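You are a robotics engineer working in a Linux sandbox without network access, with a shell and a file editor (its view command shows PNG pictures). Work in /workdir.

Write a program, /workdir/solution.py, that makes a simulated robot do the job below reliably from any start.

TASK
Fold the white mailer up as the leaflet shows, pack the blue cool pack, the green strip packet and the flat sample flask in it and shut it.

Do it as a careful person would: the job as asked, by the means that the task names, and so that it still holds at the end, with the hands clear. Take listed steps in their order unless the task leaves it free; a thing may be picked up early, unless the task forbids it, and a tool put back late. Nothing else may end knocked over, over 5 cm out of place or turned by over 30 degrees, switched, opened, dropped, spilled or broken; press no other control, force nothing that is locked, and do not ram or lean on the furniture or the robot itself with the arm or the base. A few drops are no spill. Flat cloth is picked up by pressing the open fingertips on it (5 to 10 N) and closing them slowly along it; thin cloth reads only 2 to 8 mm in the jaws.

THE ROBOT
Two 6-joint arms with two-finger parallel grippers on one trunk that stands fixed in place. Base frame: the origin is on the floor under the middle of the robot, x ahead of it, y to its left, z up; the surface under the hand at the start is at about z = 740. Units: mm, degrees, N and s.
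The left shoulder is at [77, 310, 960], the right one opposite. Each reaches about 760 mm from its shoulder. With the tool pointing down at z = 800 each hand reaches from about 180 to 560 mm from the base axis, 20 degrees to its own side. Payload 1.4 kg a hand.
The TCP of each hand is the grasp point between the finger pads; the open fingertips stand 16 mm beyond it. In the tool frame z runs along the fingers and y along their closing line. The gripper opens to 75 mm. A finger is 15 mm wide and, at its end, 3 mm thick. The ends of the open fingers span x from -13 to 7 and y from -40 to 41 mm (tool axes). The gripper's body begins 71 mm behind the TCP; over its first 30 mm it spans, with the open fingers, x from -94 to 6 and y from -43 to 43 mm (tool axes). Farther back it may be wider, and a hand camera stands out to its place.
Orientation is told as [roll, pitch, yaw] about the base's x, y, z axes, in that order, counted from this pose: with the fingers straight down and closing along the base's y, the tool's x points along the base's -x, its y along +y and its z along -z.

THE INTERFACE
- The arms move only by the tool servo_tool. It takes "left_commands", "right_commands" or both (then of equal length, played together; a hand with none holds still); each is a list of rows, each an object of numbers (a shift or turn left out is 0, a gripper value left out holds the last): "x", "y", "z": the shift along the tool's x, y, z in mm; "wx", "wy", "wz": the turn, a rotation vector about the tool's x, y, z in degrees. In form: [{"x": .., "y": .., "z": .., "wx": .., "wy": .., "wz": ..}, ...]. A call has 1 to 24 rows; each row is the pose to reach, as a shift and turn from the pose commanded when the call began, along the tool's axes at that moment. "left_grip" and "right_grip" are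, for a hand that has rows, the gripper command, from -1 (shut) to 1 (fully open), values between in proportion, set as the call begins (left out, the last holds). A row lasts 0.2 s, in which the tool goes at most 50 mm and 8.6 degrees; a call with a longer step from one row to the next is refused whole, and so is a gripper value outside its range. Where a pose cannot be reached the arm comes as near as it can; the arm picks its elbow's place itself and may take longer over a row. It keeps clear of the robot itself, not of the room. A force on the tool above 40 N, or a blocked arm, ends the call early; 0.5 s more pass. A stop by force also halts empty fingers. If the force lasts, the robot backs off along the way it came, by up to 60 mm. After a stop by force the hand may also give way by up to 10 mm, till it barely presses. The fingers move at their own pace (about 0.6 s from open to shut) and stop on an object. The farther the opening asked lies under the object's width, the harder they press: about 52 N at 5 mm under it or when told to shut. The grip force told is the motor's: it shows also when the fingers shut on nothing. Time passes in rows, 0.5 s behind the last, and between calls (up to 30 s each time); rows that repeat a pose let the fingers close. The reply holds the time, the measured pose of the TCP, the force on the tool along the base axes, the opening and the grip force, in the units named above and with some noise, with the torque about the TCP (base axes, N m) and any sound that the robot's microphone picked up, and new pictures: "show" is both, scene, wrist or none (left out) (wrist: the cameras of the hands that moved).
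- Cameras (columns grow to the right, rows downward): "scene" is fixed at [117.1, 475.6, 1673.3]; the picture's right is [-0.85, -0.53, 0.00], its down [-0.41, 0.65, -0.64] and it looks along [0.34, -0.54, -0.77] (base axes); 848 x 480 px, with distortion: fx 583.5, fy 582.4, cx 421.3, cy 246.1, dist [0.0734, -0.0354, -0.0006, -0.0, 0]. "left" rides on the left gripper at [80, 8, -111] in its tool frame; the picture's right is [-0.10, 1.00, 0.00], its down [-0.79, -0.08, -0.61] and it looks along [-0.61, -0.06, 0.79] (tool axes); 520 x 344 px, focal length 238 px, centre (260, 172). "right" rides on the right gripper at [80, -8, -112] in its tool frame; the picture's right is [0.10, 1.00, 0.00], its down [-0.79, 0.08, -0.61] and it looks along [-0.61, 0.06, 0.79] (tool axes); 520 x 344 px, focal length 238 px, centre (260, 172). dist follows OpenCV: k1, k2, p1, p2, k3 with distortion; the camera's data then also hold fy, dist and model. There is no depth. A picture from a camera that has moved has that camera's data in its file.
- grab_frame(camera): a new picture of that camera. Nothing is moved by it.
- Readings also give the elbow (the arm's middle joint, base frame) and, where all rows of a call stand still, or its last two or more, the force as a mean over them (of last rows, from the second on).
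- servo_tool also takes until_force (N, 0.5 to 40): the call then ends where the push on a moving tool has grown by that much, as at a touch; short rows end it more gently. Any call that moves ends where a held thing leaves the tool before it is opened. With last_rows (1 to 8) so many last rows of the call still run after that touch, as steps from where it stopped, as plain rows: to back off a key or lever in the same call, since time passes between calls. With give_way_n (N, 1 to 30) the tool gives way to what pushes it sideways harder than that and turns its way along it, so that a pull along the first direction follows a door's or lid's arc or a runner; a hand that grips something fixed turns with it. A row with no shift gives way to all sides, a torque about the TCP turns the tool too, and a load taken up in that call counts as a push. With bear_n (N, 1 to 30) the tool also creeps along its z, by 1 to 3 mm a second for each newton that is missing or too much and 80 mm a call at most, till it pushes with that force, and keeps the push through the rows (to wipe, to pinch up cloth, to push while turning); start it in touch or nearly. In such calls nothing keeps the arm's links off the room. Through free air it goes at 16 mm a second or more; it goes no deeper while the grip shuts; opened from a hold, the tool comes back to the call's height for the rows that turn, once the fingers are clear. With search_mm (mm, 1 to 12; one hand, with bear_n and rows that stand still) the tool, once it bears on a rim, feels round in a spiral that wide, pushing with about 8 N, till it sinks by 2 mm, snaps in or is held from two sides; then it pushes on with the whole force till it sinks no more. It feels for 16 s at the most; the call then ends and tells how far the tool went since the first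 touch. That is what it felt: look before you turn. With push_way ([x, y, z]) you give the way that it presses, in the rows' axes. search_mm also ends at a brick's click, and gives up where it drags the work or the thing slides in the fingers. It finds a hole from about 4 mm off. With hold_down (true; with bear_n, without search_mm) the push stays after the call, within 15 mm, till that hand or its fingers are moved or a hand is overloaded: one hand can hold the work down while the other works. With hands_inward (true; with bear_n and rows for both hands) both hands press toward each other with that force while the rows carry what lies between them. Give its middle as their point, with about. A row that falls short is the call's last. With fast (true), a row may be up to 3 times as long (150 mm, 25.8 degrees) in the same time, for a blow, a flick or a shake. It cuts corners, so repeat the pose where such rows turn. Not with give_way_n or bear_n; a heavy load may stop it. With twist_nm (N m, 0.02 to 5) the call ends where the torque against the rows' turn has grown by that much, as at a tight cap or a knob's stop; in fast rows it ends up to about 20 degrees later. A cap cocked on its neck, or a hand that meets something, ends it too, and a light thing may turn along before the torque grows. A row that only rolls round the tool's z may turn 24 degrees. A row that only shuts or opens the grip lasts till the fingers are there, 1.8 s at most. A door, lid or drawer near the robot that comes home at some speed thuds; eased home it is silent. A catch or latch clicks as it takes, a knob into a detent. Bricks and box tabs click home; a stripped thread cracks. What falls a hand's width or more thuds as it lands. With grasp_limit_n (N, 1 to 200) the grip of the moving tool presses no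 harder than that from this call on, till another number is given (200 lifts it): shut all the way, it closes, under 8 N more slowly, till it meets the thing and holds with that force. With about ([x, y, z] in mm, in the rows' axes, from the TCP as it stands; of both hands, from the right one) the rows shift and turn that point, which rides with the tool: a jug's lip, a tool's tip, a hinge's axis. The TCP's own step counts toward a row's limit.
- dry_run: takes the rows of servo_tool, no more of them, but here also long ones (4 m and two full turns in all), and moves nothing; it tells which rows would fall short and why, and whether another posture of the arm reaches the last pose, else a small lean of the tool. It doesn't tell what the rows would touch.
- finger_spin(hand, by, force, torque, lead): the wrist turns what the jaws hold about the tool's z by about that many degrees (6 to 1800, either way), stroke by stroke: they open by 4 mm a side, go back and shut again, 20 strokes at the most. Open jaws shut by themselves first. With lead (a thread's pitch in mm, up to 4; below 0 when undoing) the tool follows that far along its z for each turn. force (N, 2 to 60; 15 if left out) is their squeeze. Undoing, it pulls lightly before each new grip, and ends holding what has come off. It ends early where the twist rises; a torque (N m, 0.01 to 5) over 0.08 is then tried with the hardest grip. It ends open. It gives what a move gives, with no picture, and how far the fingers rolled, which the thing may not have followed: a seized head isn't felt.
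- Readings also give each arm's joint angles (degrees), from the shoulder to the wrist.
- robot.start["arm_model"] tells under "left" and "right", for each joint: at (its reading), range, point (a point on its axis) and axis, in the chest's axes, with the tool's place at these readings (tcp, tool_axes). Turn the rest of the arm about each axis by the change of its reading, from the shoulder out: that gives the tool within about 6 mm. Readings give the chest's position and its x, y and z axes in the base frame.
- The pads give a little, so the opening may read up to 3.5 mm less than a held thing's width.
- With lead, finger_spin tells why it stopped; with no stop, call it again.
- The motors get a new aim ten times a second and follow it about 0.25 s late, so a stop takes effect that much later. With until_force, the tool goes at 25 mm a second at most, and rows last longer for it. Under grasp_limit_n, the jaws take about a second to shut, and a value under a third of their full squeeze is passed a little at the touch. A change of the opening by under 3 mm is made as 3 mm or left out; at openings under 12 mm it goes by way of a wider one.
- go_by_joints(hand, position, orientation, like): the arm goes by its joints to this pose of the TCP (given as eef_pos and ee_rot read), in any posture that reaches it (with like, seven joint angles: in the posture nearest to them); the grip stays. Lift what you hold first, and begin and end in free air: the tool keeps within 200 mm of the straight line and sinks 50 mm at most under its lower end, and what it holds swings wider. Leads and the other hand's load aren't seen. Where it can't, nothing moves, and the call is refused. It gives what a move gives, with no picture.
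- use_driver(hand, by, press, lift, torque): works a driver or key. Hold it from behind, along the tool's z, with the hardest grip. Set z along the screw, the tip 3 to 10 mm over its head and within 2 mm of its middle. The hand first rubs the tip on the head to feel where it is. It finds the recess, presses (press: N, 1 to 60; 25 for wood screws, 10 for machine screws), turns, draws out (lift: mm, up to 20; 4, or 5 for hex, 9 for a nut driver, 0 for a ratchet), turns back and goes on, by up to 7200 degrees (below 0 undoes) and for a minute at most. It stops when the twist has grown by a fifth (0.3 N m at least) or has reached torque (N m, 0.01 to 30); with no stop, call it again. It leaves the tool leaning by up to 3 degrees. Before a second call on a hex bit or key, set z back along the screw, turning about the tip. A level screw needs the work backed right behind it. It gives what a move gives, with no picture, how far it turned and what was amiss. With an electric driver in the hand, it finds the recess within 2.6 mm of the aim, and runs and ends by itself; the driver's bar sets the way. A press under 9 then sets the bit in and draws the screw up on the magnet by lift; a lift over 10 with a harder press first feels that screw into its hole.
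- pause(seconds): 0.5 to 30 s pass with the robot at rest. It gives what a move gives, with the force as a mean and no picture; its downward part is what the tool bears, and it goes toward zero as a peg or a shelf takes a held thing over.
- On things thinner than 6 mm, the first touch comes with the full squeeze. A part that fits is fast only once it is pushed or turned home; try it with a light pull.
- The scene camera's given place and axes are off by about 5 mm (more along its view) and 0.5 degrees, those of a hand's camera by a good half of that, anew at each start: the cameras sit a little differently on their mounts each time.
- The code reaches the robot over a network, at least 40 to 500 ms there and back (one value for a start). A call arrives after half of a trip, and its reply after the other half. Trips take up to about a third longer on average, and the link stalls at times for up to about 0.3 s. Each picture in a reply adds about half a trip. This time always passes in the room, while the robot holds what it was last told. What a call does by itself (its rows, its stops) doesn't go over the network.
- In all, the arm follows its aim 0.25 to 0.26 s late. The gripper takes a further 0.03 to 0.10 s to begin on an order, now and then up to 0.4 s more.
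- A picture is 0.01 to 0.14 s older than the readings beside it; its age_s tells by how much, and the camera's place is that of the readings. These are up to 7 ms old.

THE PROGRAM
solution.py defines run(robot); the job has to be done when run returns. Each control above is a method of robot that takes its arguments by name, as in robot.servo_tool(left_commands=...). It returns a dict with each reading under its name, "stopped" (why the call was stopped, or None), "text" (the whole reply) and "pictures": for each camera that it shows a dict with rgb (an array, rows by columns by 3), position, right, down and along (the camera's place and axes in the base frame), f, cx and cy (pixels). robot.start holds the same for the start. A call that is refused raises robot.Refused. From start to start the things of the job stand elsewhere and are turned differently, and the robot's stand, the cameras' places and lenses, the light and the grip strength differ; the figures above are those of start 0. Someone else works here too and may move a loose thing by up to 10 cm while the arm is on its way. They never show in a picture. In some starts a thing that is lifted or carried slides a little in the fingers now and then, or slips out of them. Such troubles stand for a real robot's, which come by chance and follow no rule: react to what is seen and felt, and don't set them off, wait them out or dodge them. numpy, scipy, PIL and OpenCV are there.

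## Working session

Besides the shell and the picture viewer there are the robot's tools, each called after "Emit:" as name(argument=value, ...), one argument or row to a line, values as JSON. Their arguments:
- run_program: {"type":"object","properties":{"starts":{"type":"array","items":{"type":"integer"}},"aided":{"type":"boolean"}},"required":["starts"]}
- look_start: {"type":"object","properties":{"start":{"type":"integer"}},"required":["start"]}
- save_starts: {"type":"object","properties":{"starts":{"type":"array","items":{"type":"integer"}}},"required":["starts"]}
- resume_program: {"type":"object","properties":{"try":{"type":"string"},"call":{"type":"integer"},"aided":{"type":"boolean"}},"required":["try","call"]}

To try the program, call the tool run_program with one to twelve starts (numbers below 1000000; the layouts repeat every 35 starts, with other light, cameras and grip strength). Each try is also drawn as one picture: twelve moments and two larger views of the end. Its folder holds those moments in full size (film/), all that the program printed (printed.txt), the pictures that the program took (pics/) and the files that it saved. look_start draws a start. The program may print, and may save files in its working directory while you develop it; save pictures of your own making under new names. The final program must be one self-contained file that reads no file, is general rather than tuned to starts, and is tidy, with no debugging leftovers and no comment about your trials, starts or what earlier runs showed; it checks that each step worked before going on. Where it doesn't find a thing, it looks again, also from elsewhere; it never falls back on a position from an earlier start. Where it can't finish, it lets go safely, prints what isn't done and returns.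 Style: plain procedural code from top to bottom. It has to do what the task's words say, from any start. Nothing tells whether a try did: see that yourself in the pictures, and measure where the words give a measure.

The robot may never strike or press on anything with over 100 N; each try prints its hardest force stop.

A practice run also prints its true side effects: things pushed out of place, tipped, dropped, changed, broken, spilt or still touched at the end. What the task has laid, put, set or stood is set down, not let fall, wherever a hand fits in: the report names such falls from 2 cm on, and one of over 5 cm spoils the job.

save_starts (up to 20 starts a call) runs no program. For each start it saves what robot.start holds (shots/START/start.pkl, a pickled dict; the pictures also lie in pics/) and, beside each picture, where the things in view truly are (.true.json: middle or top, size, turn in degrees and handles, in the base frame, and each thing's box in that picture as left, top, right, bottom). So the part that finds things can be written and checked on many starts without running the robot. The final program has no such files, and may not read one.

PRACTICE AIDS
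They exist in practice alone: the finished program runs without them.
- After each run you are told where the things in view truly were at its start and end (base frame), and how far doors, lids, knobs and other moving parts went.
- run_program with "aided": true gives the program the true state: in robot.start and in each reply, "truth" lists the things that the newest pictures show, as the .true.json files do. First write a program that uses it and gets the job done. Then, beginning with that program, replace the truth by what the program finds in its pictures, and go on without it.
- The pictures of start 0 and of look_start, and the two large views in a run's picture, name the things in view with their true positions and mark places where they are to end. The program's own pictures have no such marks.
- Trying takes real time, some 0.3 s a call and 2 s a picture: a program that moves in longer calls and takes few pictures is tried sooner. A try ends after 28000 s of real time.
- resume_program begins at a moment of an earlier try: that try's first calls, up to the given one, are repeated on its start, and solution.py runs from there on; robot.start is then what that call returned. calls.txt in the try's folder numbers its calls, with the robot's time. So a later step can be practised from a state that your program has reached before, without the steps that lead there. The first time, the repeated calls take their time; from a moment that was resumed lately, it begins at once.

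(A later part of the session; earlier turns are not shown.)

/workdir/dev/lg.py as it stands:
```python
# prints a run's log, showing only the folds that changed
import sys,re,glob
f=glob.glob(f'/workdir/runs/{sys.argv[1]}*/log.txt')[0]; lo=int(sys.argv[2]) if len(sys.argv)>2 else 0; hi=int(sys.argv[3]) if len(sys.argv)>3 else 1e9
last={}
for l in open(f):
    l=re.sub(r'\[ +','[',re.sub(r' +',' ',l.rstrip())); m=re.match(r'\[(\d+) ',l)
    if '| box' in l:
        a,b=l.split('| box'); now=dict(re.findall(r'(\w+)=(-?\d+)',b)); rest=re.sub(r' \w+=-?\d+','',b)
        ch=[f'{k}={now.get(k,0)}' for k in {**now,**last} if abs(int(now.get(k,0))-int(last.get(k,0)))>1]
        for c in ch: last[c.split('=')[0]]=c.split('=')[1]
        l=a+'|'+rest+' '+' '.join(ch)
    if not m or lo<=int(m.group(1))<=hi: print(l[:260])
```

View /workdir/dev/z.png

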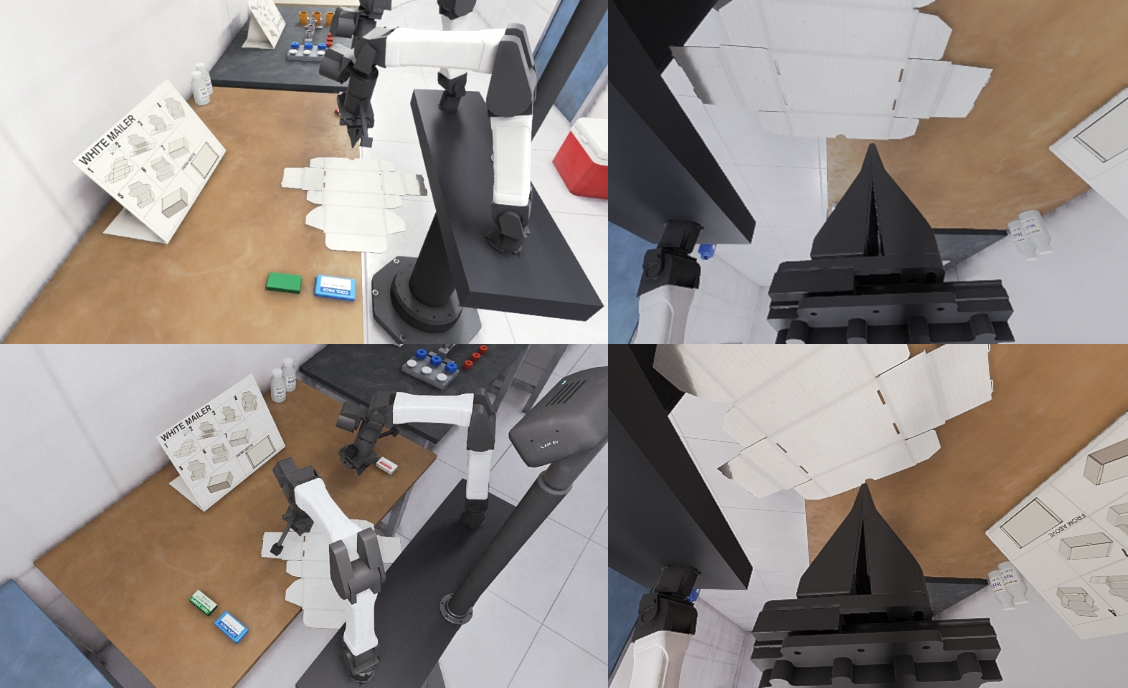

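```bash
cd /workdir/dev && grep -h "arm would meet" ../runs/054_start3/*.txt | head -1 | cut -c1-300; python lg.py 054_start27 58 150 | grep -v "SPOT" | cut -c1-210
```

```text
[44 40s] L aim[-142 -221   17] tip[-142 -220   38] f[ -1  -2 -21] w0 | box 294 7 -129  left hand out of reach, approached as far as the arm can: row 2 (row 2: the arm would meet
[58 64s] L aim[-275 -60 190] tip[-276 -59 189] f[0 0 1] w48 | 361 37 -91 
[58 64s] STEP 3 lay the strip packet aside ok real 100s box 361 37 -91
[59 66s] R aim[277 102 88] tip[277 103 87] f[0 0 0] w75 | 361 37 -91 
[61 67s] R aim[286 108 4] tip[287 108 3] f[0 0 0] w75 | 361 37 -91 
[62 70s] R aim[286 108 4] tip[288 107 2] f[0 0 1] w42 | 361 37 -91 
[63 73s] R aim[457 63 5] tip[456 63 6] f[0 0 0] w42 | 361 37 -91 flask@[402 -423 753 179 2] 
[64 74s] R aim[457 63 5] tip[456 62 5] f[0 0 0] w51 | 361 37 -91 flask@[401 -422 750 179 0] 
[65 75s] R aim[365 -66 190] tip[363 -69 189] f[0 0 0] w51 | 361 37 -91 
[65 75s] STEP 4 lay the flask aside ok real 119s box 361 37 -91
[66 77s] L aim[-100 -2 235] tip[-100 -1 235] f[0 0 0] w48 R aim[190 -6 233] tip[191 -7 233] f[0 0 0] w51 | 361 37 -91 
[67 77s] FIT L 0.58 158 dbox [2 0 0] err [-7 9 1] dtcp [1 0 0]
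[68 77s] FIT R 0.68 197 dbox [1 1 0] err [-6 10 2] dtcp [2 1 1]
[69 80s] L aim[-216 36 3] tip[-217 35 1] f[0 0 -7] w0 R aim[200 -36 3] tip[199 -38 2] f[0 0 -8] w0 | 361 37 -91 
[70 82s] L aim[-108 -95 3] tip[-101 -97 3] f[4 -2 -9] w0 R aim[194 200 3] tip[198 200 1] f[-3 5 -8] w0 | 381 -21 -56 
[71 84s] L aim[-108 -95 53] tip[-109 -97 51] f[0 0 1] w0 R aim[194 200 53] tip[198 198 51] f[-1 0 0] w0 | 381 -21 -56 
[72 85s] L aim[-109 102 235] tip[-110 103 235] f[0 0 0] w0 R aim[57 -136 233] tip[56 -136 231] f[0 0 1] w0 | 381 -21 -56 
[73 85s] FIT L 0.54 154 dbox [-39 -9 -20] err [-5 12 1] dtcp [0 0 0]
[74 85s] FIT R 0.61 179 dbox [2 0 0] err [-3 11 2] dtcp [0 0 0]
[75 88s] L aim[-128 184 3] tip[-130 185 0] f[0 0 -7] w0 R aim[128 -92 3] tip[127 -93 2] f[0 0 -8] w0 | 381 -21 -56 
[76 89s] L aim[-160 178 3] tip[-175 173 1] f[-4 -2 -8] w0 R aim[162 -18 3] tip[168 -4 0] f[1 4 -6] w0 | 401 -11 -43 
[77 90s] L aim[-160 178 53] tip[-165 180 52] f[1 0 0] w0 R aim[162 -18 53] tip[163 -20 50] f[0 0 1] w0 | 403 -11 -43 
[78 92s] L aim[-115 95 235] tip[-116 96 232] f[0 0 1] w0 R aim[66 -132 233] tip[64 -132 231] f[0 0 1] w0 | 403 -11 -43 
[79 92s] FIT L 0.51 157 dbox [-17 1 -2] err [-5 12 2] dtcp [0 0 0]
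[80 92s] FIT R 0.66 192 dbox [1 0 0] err [-4 12 2] dtcp [0 0 0]
[81 95s] L aim[-64 260 3] tip[-67 260 0] f[0 0 -7] w0 R aim[128 -92 3] tip[129 -93 2] f[0 0 -8] w0 | 403 -11 -43 
[82 96s] L aim[-55 269 3] tip[-40 283 2] f[2 2 -6] w0 R aim[142 -81 3] tip[153 -75 2] f[3 3 -7] w0 | 425 -12 -43 
[83 97s] L aim[-55 269 53] tip[-59 270 48] f[0 0 1] w0 R aim[142 -81 53] tip[146 -84 50] f[-1 0 1] w0 | 427 -12 -43 
[84 99s] L aim[-117 93 235] tip[-117 94 232] f[0 0 1] w0 R aim[69 -131 233] tip[68 -130 235] f[0 0 -1] w0 | 427 -12 -43 
[85 99s] FIT L 0.57 157 dbox [7 1 -1] err [-5 13 2] dtcp [0 0 0]
[86 99s] FIT R 0.72 207 dbox [1 0 0] err [-5 13 2] dtcp [0 0 0]
[87 99s] STEP 5 slide the blank into place ok real 175s box 427 -12 -43
[88 99s] FIT L 0.56 158 dbox [0 0 0] err [-4 13 3] dtcp [0 0 0]
[89 99s] FIT R 0.71 207 dbox [0 0 0] err [-4 13 3] dtcp [0 0 0]
[90 102s] R aim[107 -330 190] tip[107 -329 190] f[0 0 0] w0 | 427 -12 -43 
[91 104s] L aim[-30 -85 1] tip[-29 -91 -1] f[0 1 -20] w75 | 427 -12 -43 
[92 110s] L aim[-30 -85 1] tip[-30 -91 -1] f[0 1 -19] w68 | 425 -14 -43 
[93 111s] L aim[-30 -82 7] tip[-30 -90 5] f[0 1 -20] w67 | 425 -14 -43 F=10
[94 112s] L aim[-30 -81 10] tip[-30 -89 8] f[0 1 -19] w67 | 425 -14 -43 F=16
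[95 112s] L aim[-30 -80 13] tip[-30 -88 10] f[0 1 -19] w66 | 425 -14 -43 F=22
[96 113s] L aim[-30 -79 15] tip[-30 -87 13] f[0 1 -19] w64 | 425 -14 -43 F=27
[97 114s] L aim[-30 -78 19] tip[-30 -86 15] f[0 2 -18] w59 | 426 -13 -43 F=33
[98 116s] L aim[-30 -78 79] tip[-28 -78 77] f[0 0 1] w75 | 427 -11 -43 F=9
[99 117s] L aim[-117 91 235] tip[-117 95 233] f[0 -1 1] w75 | 427 -11 -43 
[100 119s] L aim[-117 91 235] tip[-117 95 233] f[0 -1 0] w75 R aim[70 -131 233] tip[71 -130 231] f[0 0 1] w0 | 427 -11 -43 
[101 119s] FIT R 0.71 206 dbox [0 1 0] err [-4 13 2] dtcp [0 0 0] front=9/9.2
[102 119s] FIT L 0.57 147 dbox [-1 1 0] err [-5 13 2] dtcp [0 0 0] front=9/9.2
[103 122s] L aim[20 62 3] tip[17 61 -3] f[0 0 -11] w0 R aim[25 -119 13] tip[26 -118 13] f[0 0 -2] w30 | 427 -11 -43 
[104 123s] R aim[25 -95 14] tip[27 -115 14] f[-2 14 -7] w30 | 427 -11 -43 STOP stopped in row 3 (right hand): the force on the tool passed its limit at 40 N (t 
[104 123s] FAILED <run_path>.Failed: stopped in row 3 (right hand): the force on the tool passed its limit at 40 N (the readings are from after the stop); the commanded pose is now the measured one box 427 -11 
[106 124s] L aim[19 60 4] tip[26 57 16] f[0 0 -2] w35 | 427 -10 -43 
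[107 125s] L aim[-32 104 63] tip[-33 104 58] f[0 0 1] w35 | 427 -8 -43 
[108 127s] L aim[-116 90 235] tip[-115 87 231] f[0 0 1] w35 | 427 -8 -43 
[109 128s] R aim[27 -115 14] tip[27 -113 17] f[0 0 -1] w40 | 427 -8 -43 
[110 129s] R aim[26 -189 65] tip[29 -187 65] f[0 -1 1] w40 | 427 -8 -43 
[111 131s] R aim[72 -132 233] tip[70 -132 232] f[0 0 0] w40 | 427 -8 -43 
[112 131s] FIT L 0.54 145 dbox [-1 4 0] err [-5 14 2] dtcp [0 0 0] front=8/9.2
[113 131s] FIT R 0.75 212 dbox [0 -1 0] err [-5 13 2] dtcp [0 0 0] front=9/9.2
[114 133s] R aim[111 -332 190] tip[112 -333 190] f[0 0 0] w40 | 427 -8 -43 
[115 136s] L aim[-30 -85 1] tip[-31 -92 -1] f[0 1 -20] w75 | 427 -8 -43 
[116 142s] L aim[-30 -85 1] tip[-32 -91 -2] f[0 1 -19] w66 | 425 -10 -43 
[117 142s] L aim[-30 -81 7] tip[-32 -90 4] f[0 1 -19] w65 | 425 -10 -43 F=20
[118 144s] L aim[-30 -80 9] tip[-32 -88 7] f[0 1 -19] w65 | 425 -10 -43 F=26
[119 144s] L aim[-30 -79 12] tip[-32 -88 9] f[0 1 -19] w64 | 425 -10 -43 F=31
[120 145s] L aim[-30 -78 15] tip[-31 -86 12] f[0 1 -19] w63 | 425 -10 -43 F=36
[121 146s] L aim[-30 -77 19] tip[-32 -85 15] f[0 2 -19] w59 | 426 -9 -43 F=42
[122 148s] L aim[-30 -77 79] tip[-30 -81 70] f[0 1 2] w75 | 426 -8 -43 F=16
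[123 149s] L aim[-115 88 235] tip[-111 88 231] f[-1 0 2] w75 | 426 -8 -43 
[124 151s] L aim[-115 88 235] tip[-111 89 230] f[-1 0 2] w75 R aim[73 -134 233] tip[72 -136 235] f[0 0 -1] w40 | 426 -8 -43 
[125 151s] FIT R 0.72 214 dbox [0 1 0] err [-5 13 3] dtcp [0 0 0] front=16/16.5
[126 151s] FIT L 0.58 145 dbox [0 0 0] err [-5 13 2] dtcp [0 0 0] front=16/16.5
[127 154s] L aim[20 62 3] tip[18 64 -3] f[0 0 -11] w0 R aim[25 -119 13] tip[25 -120 13] f[0 0 -2] w30 | 426 -8 -43 
[128 156s] R aim[25 -95 14] tip[26 -113 14] f[-2 12 -7] w30 | 426 -8 -43 STOP stopped in row 4 (right hand): the force on the tool passed its limit at 40 N (t 
[128 156s] FAILED <run_path>.Failed: stopped in row 4 (right hand): the force on the tool passed its limit at 40 N (the readings are from after the stop); the commanded pose is now the measured one box 426 -8 -
[130 157s] L aim[20 63 4] tip[27 61 16] f[0 0 -2] w35 | 426 -6 -43 
[131 158s] L aim[-33 107 63] tip[-34 106 57] f[-1 0 1] w35 | 426 -5 -43 
[132 159s] L aim[-114 87 235] tip[-111 84 229] f[-1 0 2] w35 | 426 -5 -43 
[133 160s] R aim[26 -113 14] tip[26 -111 18] f[0 0 -1] w40 | 426 -5 -43 
[134 161s] R aim[25 -186 66] tip[25 -186 68] f[0 1 -1] w40 | 426 -5 -43 
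[135 164s] R aim[73 -134 233] tip[75 -139 231] f[0 1 0] w40 | 426 -5 -43 
[136 164s] FIT L 0.53 147 dbox [-1 3 0] err [-6 14 2] dtcp [0 0 0] front=16/16.5
[137 164s] FIT R 0.79 215 dbox [0 -1 0] err [-5 13 2] dtcp [0 0 0] front=16/16.5
[138 166s] R aim[114 -334 190] tip[113 -336 190] f[0 0 0] w40 | 426 -5 -43 
[139 168s] L aim[-30 -85 1] tip[-32 -91 -2] f[0 1 -19] w75 | 426 -5 -43 
[140 174s] L aim[-30 -85 1] tip[-32 -90 -2] f[0 1 -19] w66 | 424 -7 -43 
[141 175s] L aim[-30 -81 7] tip[-31 -88 4] f[0 1 -19] w65 | 424 -7 -43 F=27
[142 176s] L aim[-30 -80 9] tip[-32 -86 7] f[0 1 -19] w64 | 424 -7 -43 F=33
[143 177s] L aim[-30 -79 12] tip[-32 -85 9] f[0 1 -19] w64 | 424 -7 -43 F=39
[144 178s] L aim[-30 -78 15] tip[-31 -85 12] f[0 1 -19] w60 | 425 -7 -43 F=44
[145 179s] L aim[-30 -77 19] tip[-31 -83 14] f[0 1 -19] w58 | 426 -6 -43 F=49
[146 181s] L aim[-30 -77 79] tip[-30 -80 69] f[0 1 3] w75 | 426 -4 -43 F=21
[147 182s] L aim[-113 85 235] tip[-111 81 228] f[-1 1 2] w75 | 426 -4 -43 
[148 184s] L aim[-113 85 235] tip[-111 82 228] f[-1 1 2] w75 R aim[75 -136 233] tip[75 -139 231] f[0 0 1] w40 | 426 -4 -43 
[149 184s] FIT R 0.70 216 dbox [1 0 0] err [-5 12 2] dtcp [0 0 0] front=21/21.0
[150 184s] FIT L 0.57 144 dbox [0 0 0] err [-5 12 2] dtcp [0 0 0] front=21/21.0
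```

```bash
cd /workdir/dev && python lg.py 054_start27 151 300 | grep -v "SPOT" | sed 's/ dtcp \[[^]]*\]//; s/stopped in row/row/' | cut -c1-170
```

```text
[151 187s] L aim[20 62 3] tip[17 65 -3] f[0 0 -11] w0 R aim[25 -119 13] tip[24 -121 13] f[0 1 -3] w30 | 426 -5 -43 
[152 189s] R aim[25 -95 14] tip[28 -87 22] f[0 2 -1] w30 | 426 -5 -43 
[153 190s] R aim[25 -89 34] tip[29 -81 43] f[0 0 1] w30 | 426 -4 -43 tilt6 F=24 B=6
[154 191s] R aim[25 -74 22] tip[27 -69 27] f[0 1 0] w30 | 426 -5 -43 tilt3 B=3
[155 192s] R aim[25 -79 19] tip[25 -79 16] f[0 -1 -4] w2 | 426 -5 -43 F=34 B=0
[156 193s] R aim[25 -79 19] tip[25 -79 16] f[0 -1 -4] w2 | 426 -5 -43 
[157 194s] R aim[25 -48 31] tip[25 -50 30] f[0 0 -5] w2 | 426 -5 -42 F=101
[158 196s] R aim[25 -71 26] tip[24 -71 26] f[0 0 0] w2 | 426 -5 -42 F=54
[159 198s] L aim[-112 85 235] tip[-111 83 230] f[-1 0 2] w0 R aim[25 -71 26] tip[23 -76 24] f[0 1 -1] w40 | 426 -5 -42 F=49
[160 200s] R aim[114 -335 190] tip[112 -336 186] f[0 0 2] w40 | 426 -5 -42 
[161 200s] STEP 6 raise the front wall ok real 413s box 426 -5 -42 F=49
[162 201s] R aim[114 -335 190] tip[112 -338 187] f[0 0 1] w40 | 426 -5 -42 
[163 201s] FIT L 0.55 148 dbox [-1 0 1] err [-6 13 2] front=51/48.7
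[164 203s] L aim[5 -68 28] tip[1 -67 20] f[0 0 2] w50 | 426 -5 -42 
[165 204s] L aim[5 -68 28] tip[3 -62 21] f[-1 -1 2] w2 | 430 -4 -43 F=60
[166 206s] L aim[5 -29 18] tip[2 -32 11] f[0 1 -8] w3 | 434 2 -41 tilt2 F=141 B=2 lfe=-4 rfe=-4
[168 222s] L aim[5 -51 31] tip[6 -46 22] f[-1 0 1] w2 | 436 -1 -42 F=93 lfe=-8 rfe=-8 B=0
[169 224s] L aim[5 -58 31] tip[4 -58 23] f[-1 0 2] w45 | 436 -1 -42 F=87
[170 226s] L aim[-112 86 235] tip[-108 86 227] f[-1 0 3] w45 | 436 -1 -42 
[171 228s] L aim[-112 86 235] tip[-108 86 227] f[-1 0 3] w45 R aim[74 -137 233] tip[74 -140 232] f[0 0 0] w40 | 436 -1 -42 
[172 228s] FIT L 0.51 129 dbox [9 5 0] err [-7 14 2] front=87/86.6
[173 228s] FIT R 0.83 183 dbox [1 0 0] err [-6 13 3] front=86/86.6
[174 228s] STEP 7 crease the front wall ok real 479s box 436 -1 -42 F=87 lfe=-8 rfe=-8
[175 228s] FIT R 0.83 200 dbox [1 -1 0] err [-5 13 3] front=84/86.6
[176 228s] FIT L 0.53 130 dbox [-1 0 0] err [-6 13 3] front=87/86.6
[177 231s] L aim[-111 258 126] tip[-112 258 126] f[1 0 0] w75 R aim[25 -56 31] tip[25 -58 30] f[0 0 0] w45 | 436 -1 -42 
[178 232s] R aim[25 -56 31] tip[25 -58 28] f[0 0 1] w2 | 434 -3 -42 
[179 234s] L aim[-111 258 56] tip[-115 258 57] f[2 0 -1] w75 R aim[25 -77 33] tip[26 -82 27] f[0 1 1] w2 | 431 -8 -42 tilt8 F=49
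[180 235s] L aim[-39 238 46] tip[-41 240 46] f[1 0 0] w75 | 431 -8 -42 tilt8 
[181 236s] R aim[25 -58 31] tip[27 -61 31] f[0 1 0] w2 | 436 -6 -43 tilt4 F=86 rfe=-6
[182 238s] R aim[25 -58 91] tip[25 -60 87] f[0 0 1] w40 | 436 -6 -43 tilt4 
[183 240s] R aim[-5 -7 3] tip[-8 -13 0] f[0 1 -13] w0 | 437 -6 -43 B=5 Lid=4
[184 242s] L aim[-52 134 148] tip[-57 150 145] f[2 -3 0] w75 | 437 -8 -44 B=35 Lid=15 Tk=3
[185 243s] L aim[-50 54 147] tip[-49 58 141] f[-2 -1 2] w75 | 437 -8 -44 B=71 Lid=11
[186 244s] L aim[-50 54 147] tip[-49 56 142] f[-2 -1 2] w3 | 437 -8 -44 B=83 Tk=0
[187 245s] L aim[-50 46 147] tip[-50 48 141] f[-2 -1 -3] w2 | 437 -8 -44 B=86
[188 248s] R aim[75 -141 233] tip[77 -144 231] f[0 0 1] w0 | 440 -7 -43 
[189 248s] STEP 8 raise the back wall ok real 536s box 440 -7 -43 F=85 B=86 Lid=10 lfe=-8 rfe=-6
[190 250s] L aim[-50 54 147] tip[-49 50 142] f[-1 0 2] w2 | 436 -28 -57 tilt1 B=81 Lid=9
[191 251s] L aim[-50 -10 133] tip[-49 -10 130] f[-1 -1 -6] w2 | 437 -29 -57 B=102 Lid=16
[192 252s] L aim[-50 -44 110] tip[-47 -47 104] f[-2 0 -4] w2 | 446 -28 -58 B=132 Lid=2
[193 253s] L aim[-50 -66 85] tip[-46 -66 86] f[-2 -1 -5] w2 | 447 -28 -58 B=138 Lid=10 lbe=-2
[195 268s] L aim[-50 54 147] tip[-46 54 142] f[-3 -1 1] w2 | 450 -24 -58 tilt1 B=89 Lid=3 lbe=0
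[196 268s] L aim[-50 54 147] tip[-46 55 142] f[-3 -1 1] w2 | 450 -24 -58 
[197 268s] STEP 9 crease the back wall ok real 604s box 450 -24 -58 F=85 B=89 Lid=4 lfe=-8 rfe=-6
[198 270s] L aim[-50 72 146] tip[-51 74 141] f[0 -1 1] w2 | 406 -19 -81 B=81
[199 270s] L aim[-50 72 146] tip[-52 75 138] f[-1 -1 -8] w2 | 406 -19 -81 Lid=5
[200 271s] R aim[137 -56 233] tip[139 -55 232] f[0 0 0] w0 | 406 -19 -81 B=79
[201 271s] FIT R 0.48 139 dbox [15 -6 1] err [4 13 2] lid=-0/6.1 front=81/84.7 back=87/78.8
[202 274s] R aim[112 83 16] tip[115 80 15] f[-1 1 0] w0 | 406 -19 -81 Lid=7
[203 275s] R aim[127 66 16] tip[132 67 11] f[-1 1 0] w0 | 406 -19 -81 
[204 276s] R aim[127 46 16] tip[133 52 15] f[-1 0 1] w0 | 406 -19 -82 rbe=11
[205 277s] R aim[116 29 16] tip[122 34 18] f[-2 0 0] w0 | 405 -19 -82 rbe=36
[206 278s] R aim[97 22 16] tip[104 31 18] f[-2 0 0] w0 | 405 -19 -82 rbe=71
[207 278s] R aim[80 25 16] tip[82 29 19] f[-2 1 0] w0 | 405 -19 -82 rbe=123
[208 279s] R aim[69 34 16] tip[68 32 18] f[-2 3 -1] w0 | 405 -19 -82 rbe=159
[209 280s] R aim[63 44 16] tip[65 42 15] f[-2 4 -1] w0 | 409 -20 -80 B=77 rbe=172
[210 281s] R aim[62 50 16] tip[65 47 14] f[-2 5 -1] w0 | 413 -21 -79 Lid=9
[211 281s] R aim[62 50 16] tip[61 47 14] f[-2 5 -1] w0 | 413 -21 -79 
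[213 287s] R aim[129 -57 233] tip[131 -57 231] f[0 0 1] w0 | 411 -20 -81 rbe=100
[214 287s] STEP 10 fold the right back ear ok real 679s box 411 -20 -81 F=85 B=77 Lid=9 lfe=-8 rfe=-6 rbe=100
[215 289s] L aim[-58 59 146] tip[-60 58 138] f[0 0 2] w55 | 410 -20 -80 Lid=4
[216 291s] L aim[-155 0 235] tip[-152 -2 229] f[-1 0 2] w55 | 410 -20 -80 
[217 291s] FIT R 0.41 177 dbox [4 -1 1] err [4 13 2] lid=-2/4.3 front=82/84.7 back=85/77.8
[218 293s] R aim[55 -58 35] tip[57 -61 34] f[0 0 0] w60 | 410 -20 -80 
[219 294s] R aim[55 -58 35] tip[56 -61 34] f[0 0 0] w2 | 414 -20 -80 
[220 295s] R aim[55 -58 35] tip[56 -58 35] f[0 0 0] w2 | 403 -11 -92 
[221 296s] R aim[55 -58 35] tip[58 -59 33] f[0 0 -8] w2 | 403 -11 -92 
[222 296s] FIT L 0.38 91 dbox [-11 58 2] err [-14 69 4] lid=1/3.8 front=94/86.0 back=83/75.9
[223 298s] L aim[-122 -116 30] tip[-122 -118 29] f[0 0 0] w60 | 403 -11 -92 
[224 299s] L aim[-136 -94 28] tip[-136 -96 27] f[0 0 1] w60 | 403 -11 -92 
[225 300s] L aim[-136 -68 26] tip[-136 -65 26] f[0 0 1] w60 | 403 -11 -92 
[226 301s] L aim[-118 -52 25] tip[-118 -50 25] f[-1 0 2] w60 | 403 -11 -92 
[227 301s] L aim[-97 -50 25] tip[-97 -46 24] f[-1 -1 3] w60 | 403 -11 -92 
[228 302s] L aim[-81 -53 25] tip[-83 -47 24] f[-1 -1 4] w60 | 403 -11 -92 
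[229 304s] L aim[-66 -58 35] tip[-78 -53 26] f[1 -2 4] w2 | 401 -10 -91 lfe=-3
[230 304s] L aim[-70 -58 35] tip[-73 -57 30] f[0 -1 3] w40 | 402 -10 -91 lfe=-6
[231 306s] L aim[-89 -27 235] tip[-84 -27 230] f[-1 0 2] w40 | 402 -11 -91 
[231 306s] FAILED <run_path>.Failed: the ear was not between the jaws box 402 -11 -91 F=86 B=76 Lid=4 lfe=-6 rfe=-6 rbe=100
[233 307s] L aim[-89 -27 235] tip[-85 -27 230] f[-1 0 2] w50 | 402 -11 -91 
[234 308s] L aim[-89 -27 235] tip[-85 -27 230] f[-1 0 2] w50 | 402 -11 -91 
[235 309s] L aim[-89 -27 235] tip[-85 -27 230] f[-1 0 2] w50 | 402 -11 -91 
[236 310s] R aim[111 -52 35] tip[114 -57 32] f[-1 0 0] w35 | 402 -11 -91 
[237 311s] R aim[162 -59 109] tip[164 -60 106] f[0 0 1] w35 | 402 -11 -91 
[238 312s] R aim[201 -40 233] tip[204 -42 230] f[-1 0 1] w35 | 402 -11 -91 
[239 312s] FIT R 0.34 110 dbox [8 -59 -1] err [-4 10 2] lid=3/3.8 front=85/85.9 back=77/75.8
[240 314s] R aim[55 -58 35] tip[58 -63 34] f[-1 1 -1] w60 | 402 -11 -91 
[241 315s] R aim[55 -58 35] tip[57 -61 35] f[0 1 -1] w2 | 398 -11 -92 
[242 316s] R aim[55 -58 35] tip[57 -60 35] f[-1 0 -1] w2 | 402 -10 -93 
[243 317s] R aim[55 -58 35] tip[58 -61 34] f[-1 0 -9] w2 | 402 -10 -93 
[244 317s] FIT L 0.63 114 dbox [-7 3 0] err [-9 13 3] lid=9/3.7 front=89/86.4 back=71/75.5
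[245 319s] L aim[-122 -118 27] tip[-122 -119 23] f[-1 -1 3] w60 | 402 -10 -93 
[246 320s] L aim[-136 -97 27] tip[-136 -93 26] f[-2 -1 4] w60 | 402 -10 -93 lfe=0
[247 321s] L aim[-136 -71 27] tip[-136 -73 27] f[-2 0 4] w60 | 404 -11 -94 lfe=23
[248 322s] L aim[-118 -54 28] tip[-120 -46 30] f[-1 0 4] w60 | 404 -11 -94 lfe=61
[249 322s] L aim[-97 -52 28] tip[-97 -38 32] f[0 -1 3] w60 | 404 -11 -94 lfe=92
[250 323s] L aim[-81 -55 28] tip[-79 -46 30] f[0 -2 3] w60 | 404 -11 -94 lfe=121
[251 325s] L aim[-66 -58 35] tip[-70 -50 32] f[0 -2 2] w6 | 404 -11 -93 B=75 lfe=172
[252 326s] L aim[-70 -58 35] tip[-71 -54 30] f[-1 -1 3] w40 | 404 -11 -93 lfe=150
[253 327s] L aim[-143 -30 235] tip[-139 -32 232] f[-1 0 1] w40 | 404 -10 -93 lfe=90
[254 327s] STEP 11 fold the left front ear ok real 816s box 404 -10 -93 F=86 B=75 Lid=4 lfe=90 rfe=-6 rbe=100
[255 329s] R aim[58 -51 35] tip[61 -55 30] f[0 0 2] w55 | 404 -10 -93 
[256 331s] R aim[148 -31 233] tip[151 -32 230] f[-1 0 1] w55 | 404 -10 -93 
[257 331s] FIT L 0.58 113 dbox [5 1 0] err [-5 15 3] lid=5/3.6 front=86/86.1 back=74/75.0
[258 333s] L aim[-55 -58 35] tip[-59 -61 27] f[-1 -1 3] w60 | 404 -10 -93 
[259 334s] L aim[-55 -58 35] tip[-57 -59 28] f[-1 -1 3] w2 | 403 -10 -93 
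[260 335s] L aim[-55 -58 35] tip[-59 -58 28] f[0 -1 3] w2 | 405 -13 -92 
[261 336s] L aim[-55 -58 35] tip[-59 -59 26] f[-1 -1 -4] w2 | 405 -13 -92 
[262 336s] FIT R 0.69 139 dbox [-3 -3 0] err [-8 10 2] lid=6/3.6 front=89/85.8 back=73/75.0
[263 338s] R aim[122 -118 27] tip[126 -122 26] f[-1 1 -2] w60 | 405 -13 -92 
[264 339s] R aim[136 -97 27] tip[136 -104 26] f[-1 1 -2] w60 | 405 -13 -92 
[265 340s] R aim[136 -71 27] tip[136 -83 25] f[-1 1 -2] w60 | 405 -13 -92 rfe=15
[266 341s] R aim[118 -54 28] tip[119 -62 26] f[-2 1 -2] w60 | 405 -13 -92 rfe=58
[267 342s] R aim[97 -52 28] tip[98 -55 25] f[-2 0 -2] w60 | 405 -13 -92 rfe=95
[268 342s] R aim[81 -55 28] tip[82 -62 24] f[-1 -1 -1] w60 | 405 -13 -92 rfe=129
[269 343s] R aim[66 -58 35] tip[78 -54 27] f[-1 -1 2] w4 | 403 -14 -93 rfe=172
[270 345s] R aim[70 -58 35] tip[75 -55 32] f[-1 -1 1] w40 | 403 -14 -93 rfe=144
[271 346s] R aim[142 -31 233] tip[144 -32 230] f[0 0 1] w40 | 403 -14 -93 rfe=90
[272 346s] STEP 12 fold the right front ear ok real 880s box 403 -14 -93 F=86 B=75 Lid=4 lfe=90 rfe=90 rbe=100
[273 348s] L aim[-58 -55 35] tip[-60 -55 27] f[-1 -1 4] w55 | 403 -14 -93 
[274 350s] L aim[-149 -31 235] tip[-148 -33 228] f[0 0 2] w55 | 403 -14 -93 
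[275 350s] FIT R 0.68 127 dbox [2 -1 0] err [-4 10 3] lid=3/3.6 front=86/85.9 back=76/74.9
[276 352s] R aim[50 85 144] tip[53 85 146] f[-1 0 -1] w60 | 403 -14 -93 
[277 353s] R aim[50 85 144] tip[53 85 143] f[-1 0 0] w2 | 400 -14 -93 Lid=2
[278 354s] R aim[50 72 146] tip[50 74 145] f[0 0 0] w2 | 398 -7 -102 B=78 Lid=4
[279 355s] R aim[50 72 146] tip[52 77 142] f[0 -1 -9] w2 | 398 -7 -102 B=75 Lid=8
[280 355s] FIT L 0.59 124 dbox [-2 7 0] err [-5 14 2] lid=9/7.9 front=81/85.8 back=75/75.3
[281 358s] L aim[-112 86 16] tip[-115 84 10] f[0 0 1] w0 | 398 -7 -102 
[282 359s] L aim[-127 68 16] tip[-128 67 7] f[0 0 2] w0 | 398 -7 -102 lbe=6
[283 360s] L aim[-127 49 16] tip[-129 53 16] f[1 0 3] w0 | 397 -7 -102 Lid=10 lbe=23
[284 360s] L aim[-116 33 16] tip[-118 40 20] f[1 -1 2] w0 | 397 -7 -102 lbe=45
[285 361s] L aim[-97 26 16] tip[-94 28 17] f[1 -1 2] w0 | 397 -7 -102 lbe=90
[286 362s] L aim[-80 29 16] tip[-76 29 19] f[0 0 2] w0 | 397 -7 -102 lbe=119
[287 363s] L aim[-69 38 16] tip[-67 36 17] f[0 0 1] w0 | 398 -7 -102 lbe=146
[288 364s] L aim[-63 48 16] tip[-61 46 17] f[0 1 1] w0 | 398 -7 -102 lbe=170
[289 364s] L aim[-62 53 16] tip[-61 46 13] f[0 2 1] w0 | 398 -7 -102 lbe=172
[290 365s] L aim[-62 53 16] tip[-60 47 13] f[0 2 1] w0 | 399 -6 -103 
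[292 371s] L aim[-131 -54 235] tip[-129 -56 229] f[-1 0 2] w0 | 398 -6 -103 B=73 lbe=99
[293 371s] STEP 13 fold the left back ear ok real 967s box 398 -6 -103 F=86 B=73 Lid=10 lfe=90 lbe=99 rfe=90 rbe=100
[294 372s] R aim[50 54 147] tip[54 52 147] f[-1 0 0] w2 | 394 -9 -91 B=83 Lid=6
[295 373s] R aim[50 54 147] tip[54 52 144] f[-1 0 -10] w2 | 394 -9 -91 
[296 373s] FIT L 0.52 114 dbox [-10 4 -1] err [-4 13 2] lid=7/7.0 front=86/85.8 back=82/81.9
[297 376s] L aim[-250 15 6] tip[-254 14 5] f[1 1 0] w0 R aim[53 65 183] tip[58 64 176] f[-1 0 1] w2 | 399 1 -91 tilt12 B=75 Lid=3
[298 377s] L aim[-203 15 6] tip[-208 11 1] f[1 1 0] w0 | 399 1 -91 tilt12 
[299 378s] R aim[53 65 147] tip[58 66 144] f[-1 0 -10] w2 | 397 -10 -91 B=81 Lid=9 lO=7 lT=4 lI=4
[300 379s] L aim[-193 11 34] tip[-196 13 31] f[2 0 1] w0 | 397 -10 -91 lO=16 lT=10 lI=9
```

```bash
cd /workdir/dev && python lg.py 054_start27 301 322 | sed 's/ dtcp \[[^]]*\]//; s/stopped in row/row/' | cut -c1-150; echo; python lg.py 054_start0 80 135 | grep -v SPOT | sed 's/ dtcp \[[^]]*\]//; s/stopped in row/row/' | cut -c1-150 | head -48
```

```text
[301 380s] L aim[-172 6 71] tip[-171 6 66] f[1 0 2] w0 | 397 -10 -90 lO=38 lT=8 lI=6
[302 381s] L aim[-136 1 94] tip[-133 0 93] f[0 -1 2] w0 | 397 -10 -90 lO=66
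[303 382s] L aim[-97 -4 100] tip[-92 -4 101] f[-1 -1 3] w0 | 397 -10 -90 lO=90 lT=6
[304 384s] L aim[-118 -4 80] tip[-116 -4 82] f[-1 -1 2] w66 | 397 -10 -90 Lid=11
[305 384s] L aim[-99 -4 81] tip[-99 -2 81] f[-1 -2 3] w66 | 397 -10 -90 lfe=102 lT=19 lI=13
[306 385s] L aim[-87 -4 72] tip[-80 -2 79] f[-1 -2 2] w66 | 397 -10 -90 lfe=106 lT=35
[307 386s] L aim[-81 -4 63] tip[-73 -2 68] f[-2 -2 3] w66 | 397 -10 -90 lT=55
[308 387s] L aim[-80 -4 49] tip[-69 -1 58] f[-2 -2 3] w66 | 397 -10 -90 lT=72
[309 388s] L aim[-84 -4 37] tip[-69 3 49] f[-3 -2 2] w66 | 397 -10 -90 lfe=98 lT=76 lI=22
[310 389s] L aim[-84 0 34] tip[-83 0 28] f[-3 -2 1] w43 | 397 -10 -90 lfe=92 lbe=94 lT=71 lI=78
[311 390s] L aim[-90 0 26] tip[-88 -2 19] f[-2 -1 1] w32 | 397 -10 -90 lfe=90 lbe=90 lT=68 lI=96
[312 391s] L aim[-94 0 18] tip[-90 0 16] f[-1 0 1] w26 | 397 -10 -90 lT=66 lI=103
[313 393s] L aim[-96 0 17] tip[-89 3 18] f[-1 -1 1] w19 | 400 -11 -91 STOP row 4 (left hand): the held thing left the tool; the commanded pose i lT=58
[314 394s] L aim[-96 0 17] tip[-92 2 16] f[-1 -1 1] w12 R aim[53 65 147] tip[58 67 143] f[-1 0 -9] w2 | 399 -11 -91 lT=60 lI=119
[315 395s] L aim[-96 0 17] tip[-92 1 15] f[-1 -1 -4] w12 | 399 -11 -91 
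[316 396s] L aim[-98 0 7] tip[-93 0 6] f[-1 0 -11] w12 | 399 -11 -91 
[317 397s] L aim[-96 0 16] tip[-96 -1 13] f[0 0 1] w30 | 399 -11 -91 lI=115
[318 398s] L aim[-96 -65 105] tip[-99 -64 102] f[0 -1 1] w30 | 398 -8 -91 lbe=87 lO=51 lT=37 lI=68
[319 402s] L aim[-94 -8 66] tip[-95 -13 66] f[0 1 -18] w30 | 398 -8 -91 lbe=89 lT=39 lI=78
[320 404s] L aim[-130 -50 130] tip[-130 -53 129] f[0 0 0] w30 | 398 -8 -91 lT=37 lI=68
[321 404s] L aim[-143 -27 235] tip[-140 -29 235] f[-1 0 0] w30 | 398 -8 -91 
[321 404s] FAILED <run_path>.Failed: the side wall's tabs did not click home box 398 -8 -91 F=85 B=80 Lid=11 lfe=90 lbe=88 lO=50 lT=37 lI=68 rfe=89 rb

[80 112s] L aim[-159 -172 53] tip[-158 -172 53] f[0 0 0] w0 R aim[-25 118 53] tip[-29 114 48] f[1 0 1] w0 | 408 -17 -52 
[81 114s] L aim[-99 100 230] tip[-99 101 230] f[0 0 0] w0 R aim[52 -136 231] tip[51 -136 229] f[0 0 1] w0 | 408 -17 -52 
[82 114s] FIT L 0.43 123 dbox [-17 -19 -21] err [-10 -2 -1]
[83 114s] FIT R 0.46 127 dbox [2 -1 0] err [-8 -3 -1]
[84 117s] L aim[-128 184 3] tip[-129 186 0] f[0 0 -7] w0 R aim[128 -92 3] tip[128 -94 2] f[0 0 -8] w0 | 408 -17 -52 
[85 119s] L aim[-176 171 3] tip[-194 163 1] f[-3 -1 -8] w0 R aim[140 -33 3] tip[147 -9 4] f[0 3 -7] w0 | 421 3 -37 
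[86 120s] L aim[-176 171 53] tip[-179 173 52] f[0 0 0] w0 R aim[140 -33 53] tip[140 -36 49] f[0 0 1] w0 | 421 3 -37 
[87 122s] L aim[-109 89 230] tip[-110 90 230] f[0 0 0] w0 R aim[66 -130 231] tip[64 -130 231] f[0 0 0] w0 | 421 3 -37 
[88 122s] FIT L 0.42 121 dbox [-4 -3 1] err [-10 -6 0]
[89 122s] FIT R 0.50 140 dbox [3 1 0] err [-7 -4 0]
[90 122s] STEP 5 slide the blank into place ok real 205s box 421 3 -37
[91 122s] FIT L 0.43 121 dbox [-2 -1 0] err [-9 -5 0]
[92 122s] FIT R 0.52 139 dbox [2 1 0] err [-7 -4 0]
[93 126s] R aim[94 -329 190] tip[95 -328 190] f[0 0 0] w0 | 421 3 -37 
[94 129s] L aim[-30 -85 1] tip[-31 -89 -2] f[0 1 -19] w74 | 421 3 -37 
[95 135s] L aim[-30 -85 1] tip[-31 -89 -2] f[0 0 -19] w67 | 420 2 -37 
[96 136s] L aim[-30 -81 7] tip[-30 -87 4] f[0 1 -19] w67 | 420 2 -37 F=10
[97 137s] L aim[-30 -81 10] tip[-31 -86 7] f[0 1 -19] w67 | 420 2 -37 F=16
[98 139s] L aim[-30 -80 12] tip[-31 -85 9] f[0 1 -19] w65 | 420 2 -37 F=21
[99 140s] L aim[-30 -79 15] tip[-31 -84 12] f[0 1 -19] w63 | 420 2 -37 F=27
[100 141s] L aim[-30 -77 19] tip[-31 -87 20] f[0 2 -19] w58 | 420 2 -37 STOP row 1 (left hand): the force on the tool passed its limit at 40 N (th F=9
[100 141s] FAILED <run_path>.Failed: row 1 (left hand): the force on the tool passed its limit at 40 N (the readings are from after the stop); the com
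[102 143s] L aim[-31 -87 20] tip[-31 -88 21] f[0 0 0] w68 | 420 3 -37 
[103 144s] L aim[-32 -40 97] tip[-32 -40 91] f[0 0 1] w68 | 420 3 -37 
[104 146s] L aim[-107 93 230] tip[-105 92 228] f[0 0 1] w68 | 420 3 -37 
[105 147s] R aim[95 -328 190] tip[95 -330 190] f[0 0 0] w35 | 420 3 -37 
[106 148s] R aim[95 -328 280] tip[95 -330 280] f[0 0 0] w35 | 420 3 -37 
[107 150s] R aim[62 -130 231] tip[63 -131 232] f[0 0 0] w35 | 420 3 -37 
[108 150s] FIT L 0.38 103 dbox [-1 -1 1] err [-7 -6 0]
[109 150s] FIT R 0.53 128 dbox [0 1 0] err [-6 -5 0]
[110 153s] R aim[93 -328 190] tip[93 -330 192] f[0 0 -1] w35 | 420 3 -37 
[111 156s] L aim[-30 -85 1] tip[-30 -88 -3] f[0 0 -19] w75 | 420 3 -37 
[112 162s] L aim[-30 -85 1] tip[-31 -88 -3] f[0 0 -19] w68 | 419 1 -37 
[113 163s] L aim[-30 -82 7] tip[-29 -86 3] f[0 1 -19] w67 | 419 1 -37 F=19
[114 164s] L aim[-30 -81 10] tip[-30 -85 6] f[0 1 -19] w67 | 419 1 -37 F=24
[115 165s] L aim[-30 -80 12] tip[-30 -83 8] f[0 1 -19] w66 | 419 1 -37 F=30
[116 166s] L aim[-30 -79 15] tip[-29 -82 11] f[0 1 -19] w66 | 419 1 -37 F=35
[117 168s] L aim[-30 -78 19] tip[-29 -83 14] f[-1 1 -18] w59 | 419 2 -37 F=42
[118 169s] L aim[-30 -78 79] tip[-32 -79 74] f[0 0 1] w75 | 419 3 -37 F=17
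[119 171s] L aim[-107 94 230] tip[-106 91 229] f[0 0 0] w75 | 419 3 -37 
[120 173s] L aim[-107 94 230] tip[-106 92 229] f[0 0 0] w75 R aim[61 -130 231] tip[60 -132 232] f[0 0 0] w35 | 419 3 -37 
[121 173s] FIT R 0.54 149 dbox [-1 0 0] err [-7 -5 0] front=17/17.0
[122 173s] FIT L 0.42 119 dbox [0 0 0] err [-7 -5 0] front=15/17.0
[123 177s] L aim[20 62 3] tip[18 67 -2] f[0 -1 -11] w0 R aim[25 -119 13] tip[25 -122 16] f[0 2 -4] w30 | 419 3 -37 
[124 178s] R aim[25 -95 14] tip[29 -89 22] f[0 2 -1] w30 | 419 3 -37 
[125 180s] R aim[25 -89 34] tip[30 -82 42] f[0 0 1] w30 | 420 3 -37 tilt6 F=21 B=6
[126 181s] R aim[25 -74 22] tip[28 -70 26] f[0 1 0] w30 | 419 3 -37 tilt4 B=4
[127 182s] R aim[25 -79 19] tip[27 -79 16] f[0 -1 -4] w2 | 416 0 -37 tilt1 F=34 B=0
```

```bash
cd /workdir/dev && python lg.py 054_start0 128 420 | sed 's/ dtcp \[[^]]*\]//; s/stopped in row/row/; s/ real [0-9]*s//' | grep -E "STEP|FIT|FAIL|STOP|click|SPOT" | cut -c1-175
```

```text
[133 192s] STEP 6 raise the front wall ok box 416 -1 -36 F=50
[135 193s] FIT L 0.41 116 dbox [-5 -3 0] err [-8 -4 -1] front=51/50.0
[144 221s] FIT L 0.40 116 dbox [8 0 -1] err [-9 -4 -1] front=87/86.4
[145 221s] FIT R 0.64 177 dbox [2 0 0] err [-7 -4 -1] front=86/86.4
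[146 221s] STEP 7 crease the front wall ok box 424 0 -37 F=86 lfe=-8 rfe=-8
[147 221s] FIT R 0.64 175 dbox [1 0 0] err [-6 -5 -1] front=85/86.4
[148 221s] FIT L 0.43 116 dbox [-1 0 0] err [-7 -4 -1] front=87/86.4
[161 245s] STEP 8 raise the back wall ok box 429 -3 -38 F=86 B=85 Lid=10 lfe=-8 rfe=-5
[169 266s] STEP 9 crease the back wall ok box 451 1 -55 F=86 B=91 lfe=-8 rfe=-5
[172 269s] FIT R 0.59 157 dbox [14 -2 0] err [-3 -5 -1] lid=-2/1.2 front=86/85.8 back=87/83.6
[185 287s] STEP 10 fold the right back ear ok box 418 2 -78 F=86 B=82 Lid=4 lfe=-8 rfe=-5 rbe=100
[188 291s] FIT R 0.42 132 dbox [3 -4 3] err [-6 -8 1] lid=-5/1.2 front=81/85.8 back=87/81.6
[193 298s] FIT L 0.37 84 dbox [-2 47 2] err [-15 35 1] lid=-8/0.7 front=92/84.5 back=87/79.3
[202 309s] FAILED <run_path>.Failed: the ear was not between the jaws box 411 13 -89 F=84 B=79 lfe=-6 rfe=-5 rbe=100
[210 317s] FIT R 0.37 94 dbox [2 -140 -2] err [-11 -106 -2] lid=-9/0.7 front=90/84.4 back=85/79.0
[212 321s] FAILED <run_path>.Failed: the jaws missed the card box 411 13 -89 F=84 B=79 lfe=-6 rfe=-5 rbe=100
[220 328s] FIT R 0.33 178 dbox [0 95 0] err [-11 -11 -2] lid=2/0.7 front=90/84.4 back=78/79.0
[225 334s] FIT L 0.60 162 dbox [-1 7 0] err [-13 -5 -1] lid=7/0.7 front=90/85.2 back=73/78.7
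[235 346s] STEP 11 fold the left front ear ok box 410 13 -89 F=85 B=78 lfe=90 rfe=-5 rbe=100
[238 350s] FIT L 0.67 177 dbox [-1 3 0] err [-11 -3 -1] lid=5/0.7 front=89/85.1 back=75/78.5
[243 356s] FIT R 0.68 137 dbox [3 -4 0] err [-7 -7 -1] lid=0/0.6 front=85/84.6 back=79/78.2
[253 368s] STEP 12 fold the right front ear ok box 410 3 -89 F=85 B=78 lfe=90 rfe=90 rbe=100
[256 372s] FIT R 0.72 139 dbox [0 0 0] err [-7 -7 -1] lid=0/0.6 front=86/84.8 back=79/78.1
[261 378s] FIT L 0.67 122 dbox [-5 2 -1] err [-8 -3 -1] lid=3/1.3 front=86/84.8 back=80/80.9
[274 397s] STEP 13 fold the left back ear ok box 402 4 -101 F=85 B=79 Lid=4 lfe=90 lbe=100 rfe=89 rbe=100
[277 400s] FIT L 0.63 142 dbox [-7 0 -1] err [-8 -3 -1] lid=2/2.4 front=86/84.8 back=87/86.6
[293 421s] L aim[-94 0 18] tip[-89 3 18] f[-1 -1 1] w26 | 404 3 -88 STOP row 1 (left hand): the held thing left the tool; the commanded pose i lT=80 lI=88
[295 424s] L aim[-96 0 17] tip[-94 1 19] f[0 0 -1] w12 | 404 2 -88 STOP row 4 (left hand): the held thing left the tool; the commanded pose i lT=70 lI=110
[298 428s] L aim[-98 0 7] tip[-94 -1 4] f[-1 0 -11] w12 | 404 2 -88 heard: click, click F=86 lT=80 lI=101
[304 438s] STEP 14 roll the left side wall ok box 404 2 -88 F=88 B=87 Lid=2 lfe=90 lbe=90 lO=90 lT=85 lI=94 rfe=89 rbe=100
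[307 442s] FIT L 0.86 126 dbox [2 -1 0] err [-9 -2 -1] lid=3/1.3
[312 448s] FIT R 0.64 121 dbox [-2 -2 -2] err [-5 -4 -2] lid=0/1.6
[328 469s] R aim[94 0 18] tip[88 0 22] f[0 1 -2] w26 | 406 7 -87 STOP row 1 (right hand): the held thing left the tool; the commanded pose rT=80 rI=86
[330 472s] R aim[96 0 17] tip[91 0 19] f[1 1 -1] w11 | 408 8 -87 STOP row 4 (right hand): the held thing left the tool; the commanded pose rT=68 rI=112
[333 476s] R aim[98 0 7] tip[92 -2 12] f[0 2 -15] w11 | 408 8 -87 heard: click, click rT=80 rI=101
[339 486s] STEP 15 roll the right side wall ok box 408 8 -87 F=89 B=89 lfe=90 lbe=90 lO=90 lT=85 lI=94 rfe=90 rbe=90 rO=90 rT=84 rI=95
[343 491s] STEP 16 turn the box for packing ok box 400 6 -65 F=89 B=90 lfe=90 lbe=90 lO=90 lT=85 lI=94 rfe=90 rbe=90 rO=90 rT=84 rI=95
[345 493s] FIT L 0.59 160 dbox [3 -1 -1] err [-12 -7 -1] lid=0/1.1
[348 496s] SPOT cool pack True 0.95 [423.5 412.9 2. ] true ([430.0, 414.0, 748.0], 1.0)
[354 510s] FIT L 0.65 280 dbox [0 0 0] err [-7 -5 -1] lid=1/0.2
[356 510s] STEP 17 pack the cool pack ok box 395 4 -64 F=89 B=90 lfe=90 lbe=90 lO=90 lT=85 lI=94 rfe=90 rbe=90 rO=90 rT=84 rI=95
[358 512s] FIT L 0.63 279 dbox [0 0 0] err [-7 -4 -1] lid=1/0.2
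[361 514s] SPOT strip packet True 0.94 [538.2 413.1 -2. ] true ([542.0, 417.0, 748.0], 1.0)
[367 528s] FIT L 0.60 189 dbox [1 0 0] err [-6 -5 -1] lid=1/0.2
[369 528s] STEP 18 pack the strip packet ok box 395 4 -64 F=89 B=90 lfe=90 lbe=90 lO=90 lT=85 lI=94 rfe=90 rbe=90 rO=90 rT=84 rI=95
[372 533s] FIT R 0.79 134 dbox [-1 1 0] err [-7 -4 -1] lid=1/0.2
[375 536s] SPOT flask True 0.88 [407.7 -447.4 -2. ] true ([410.0, -443.0, 750.0], 1.0)
[381 550s] FIT R 0.74 138 dbox [1 -1 0] err [-6 -5 -1] lid=1/0.2
[383 550s] STEP 19 pack the flask ok box 395 4 -64 F=89 B=90 lfe=90 lbe=90 lO=90 lT=85 lI=94 rfe=90 rbe=90 rO=90 rT=84 rI=95
[385 553s] FIT L 0.56 177 dbox [0 1 0] err [-6 -4 -1] lid=-0/0.2
[390 559s] FIT R 0.73 114 dbox [2 0 1] err [-6 -5 0] lid=1/-0.6
[400 573s] STEP 20 fold the right wing ok box 387 6 -89 F=90 B=90 lfe=90 lbe=90 lO=90 lT=85 lI=95 rfe=90 rbe=90 rO=90 rT=84 rI=95 rW=96
[403 577s] FIT R 0.76 131 dbox [-1 2 0] err [-6 -5 0] lid=1/-0.4
[408 583s] FIT L 0.79 138 dbox [1 1 1] err [-6 -5 0] lid=1/-0.0
[418 597s] STEP 21 fold the left wing ok box 387 6 -89 F=90 B=90 lfe=90 lbe=90 lO=90 lT=85 lI=95 lW=95 rfe=90 rbe=90 rO=90 rT=84 rI=95 rW=96
```

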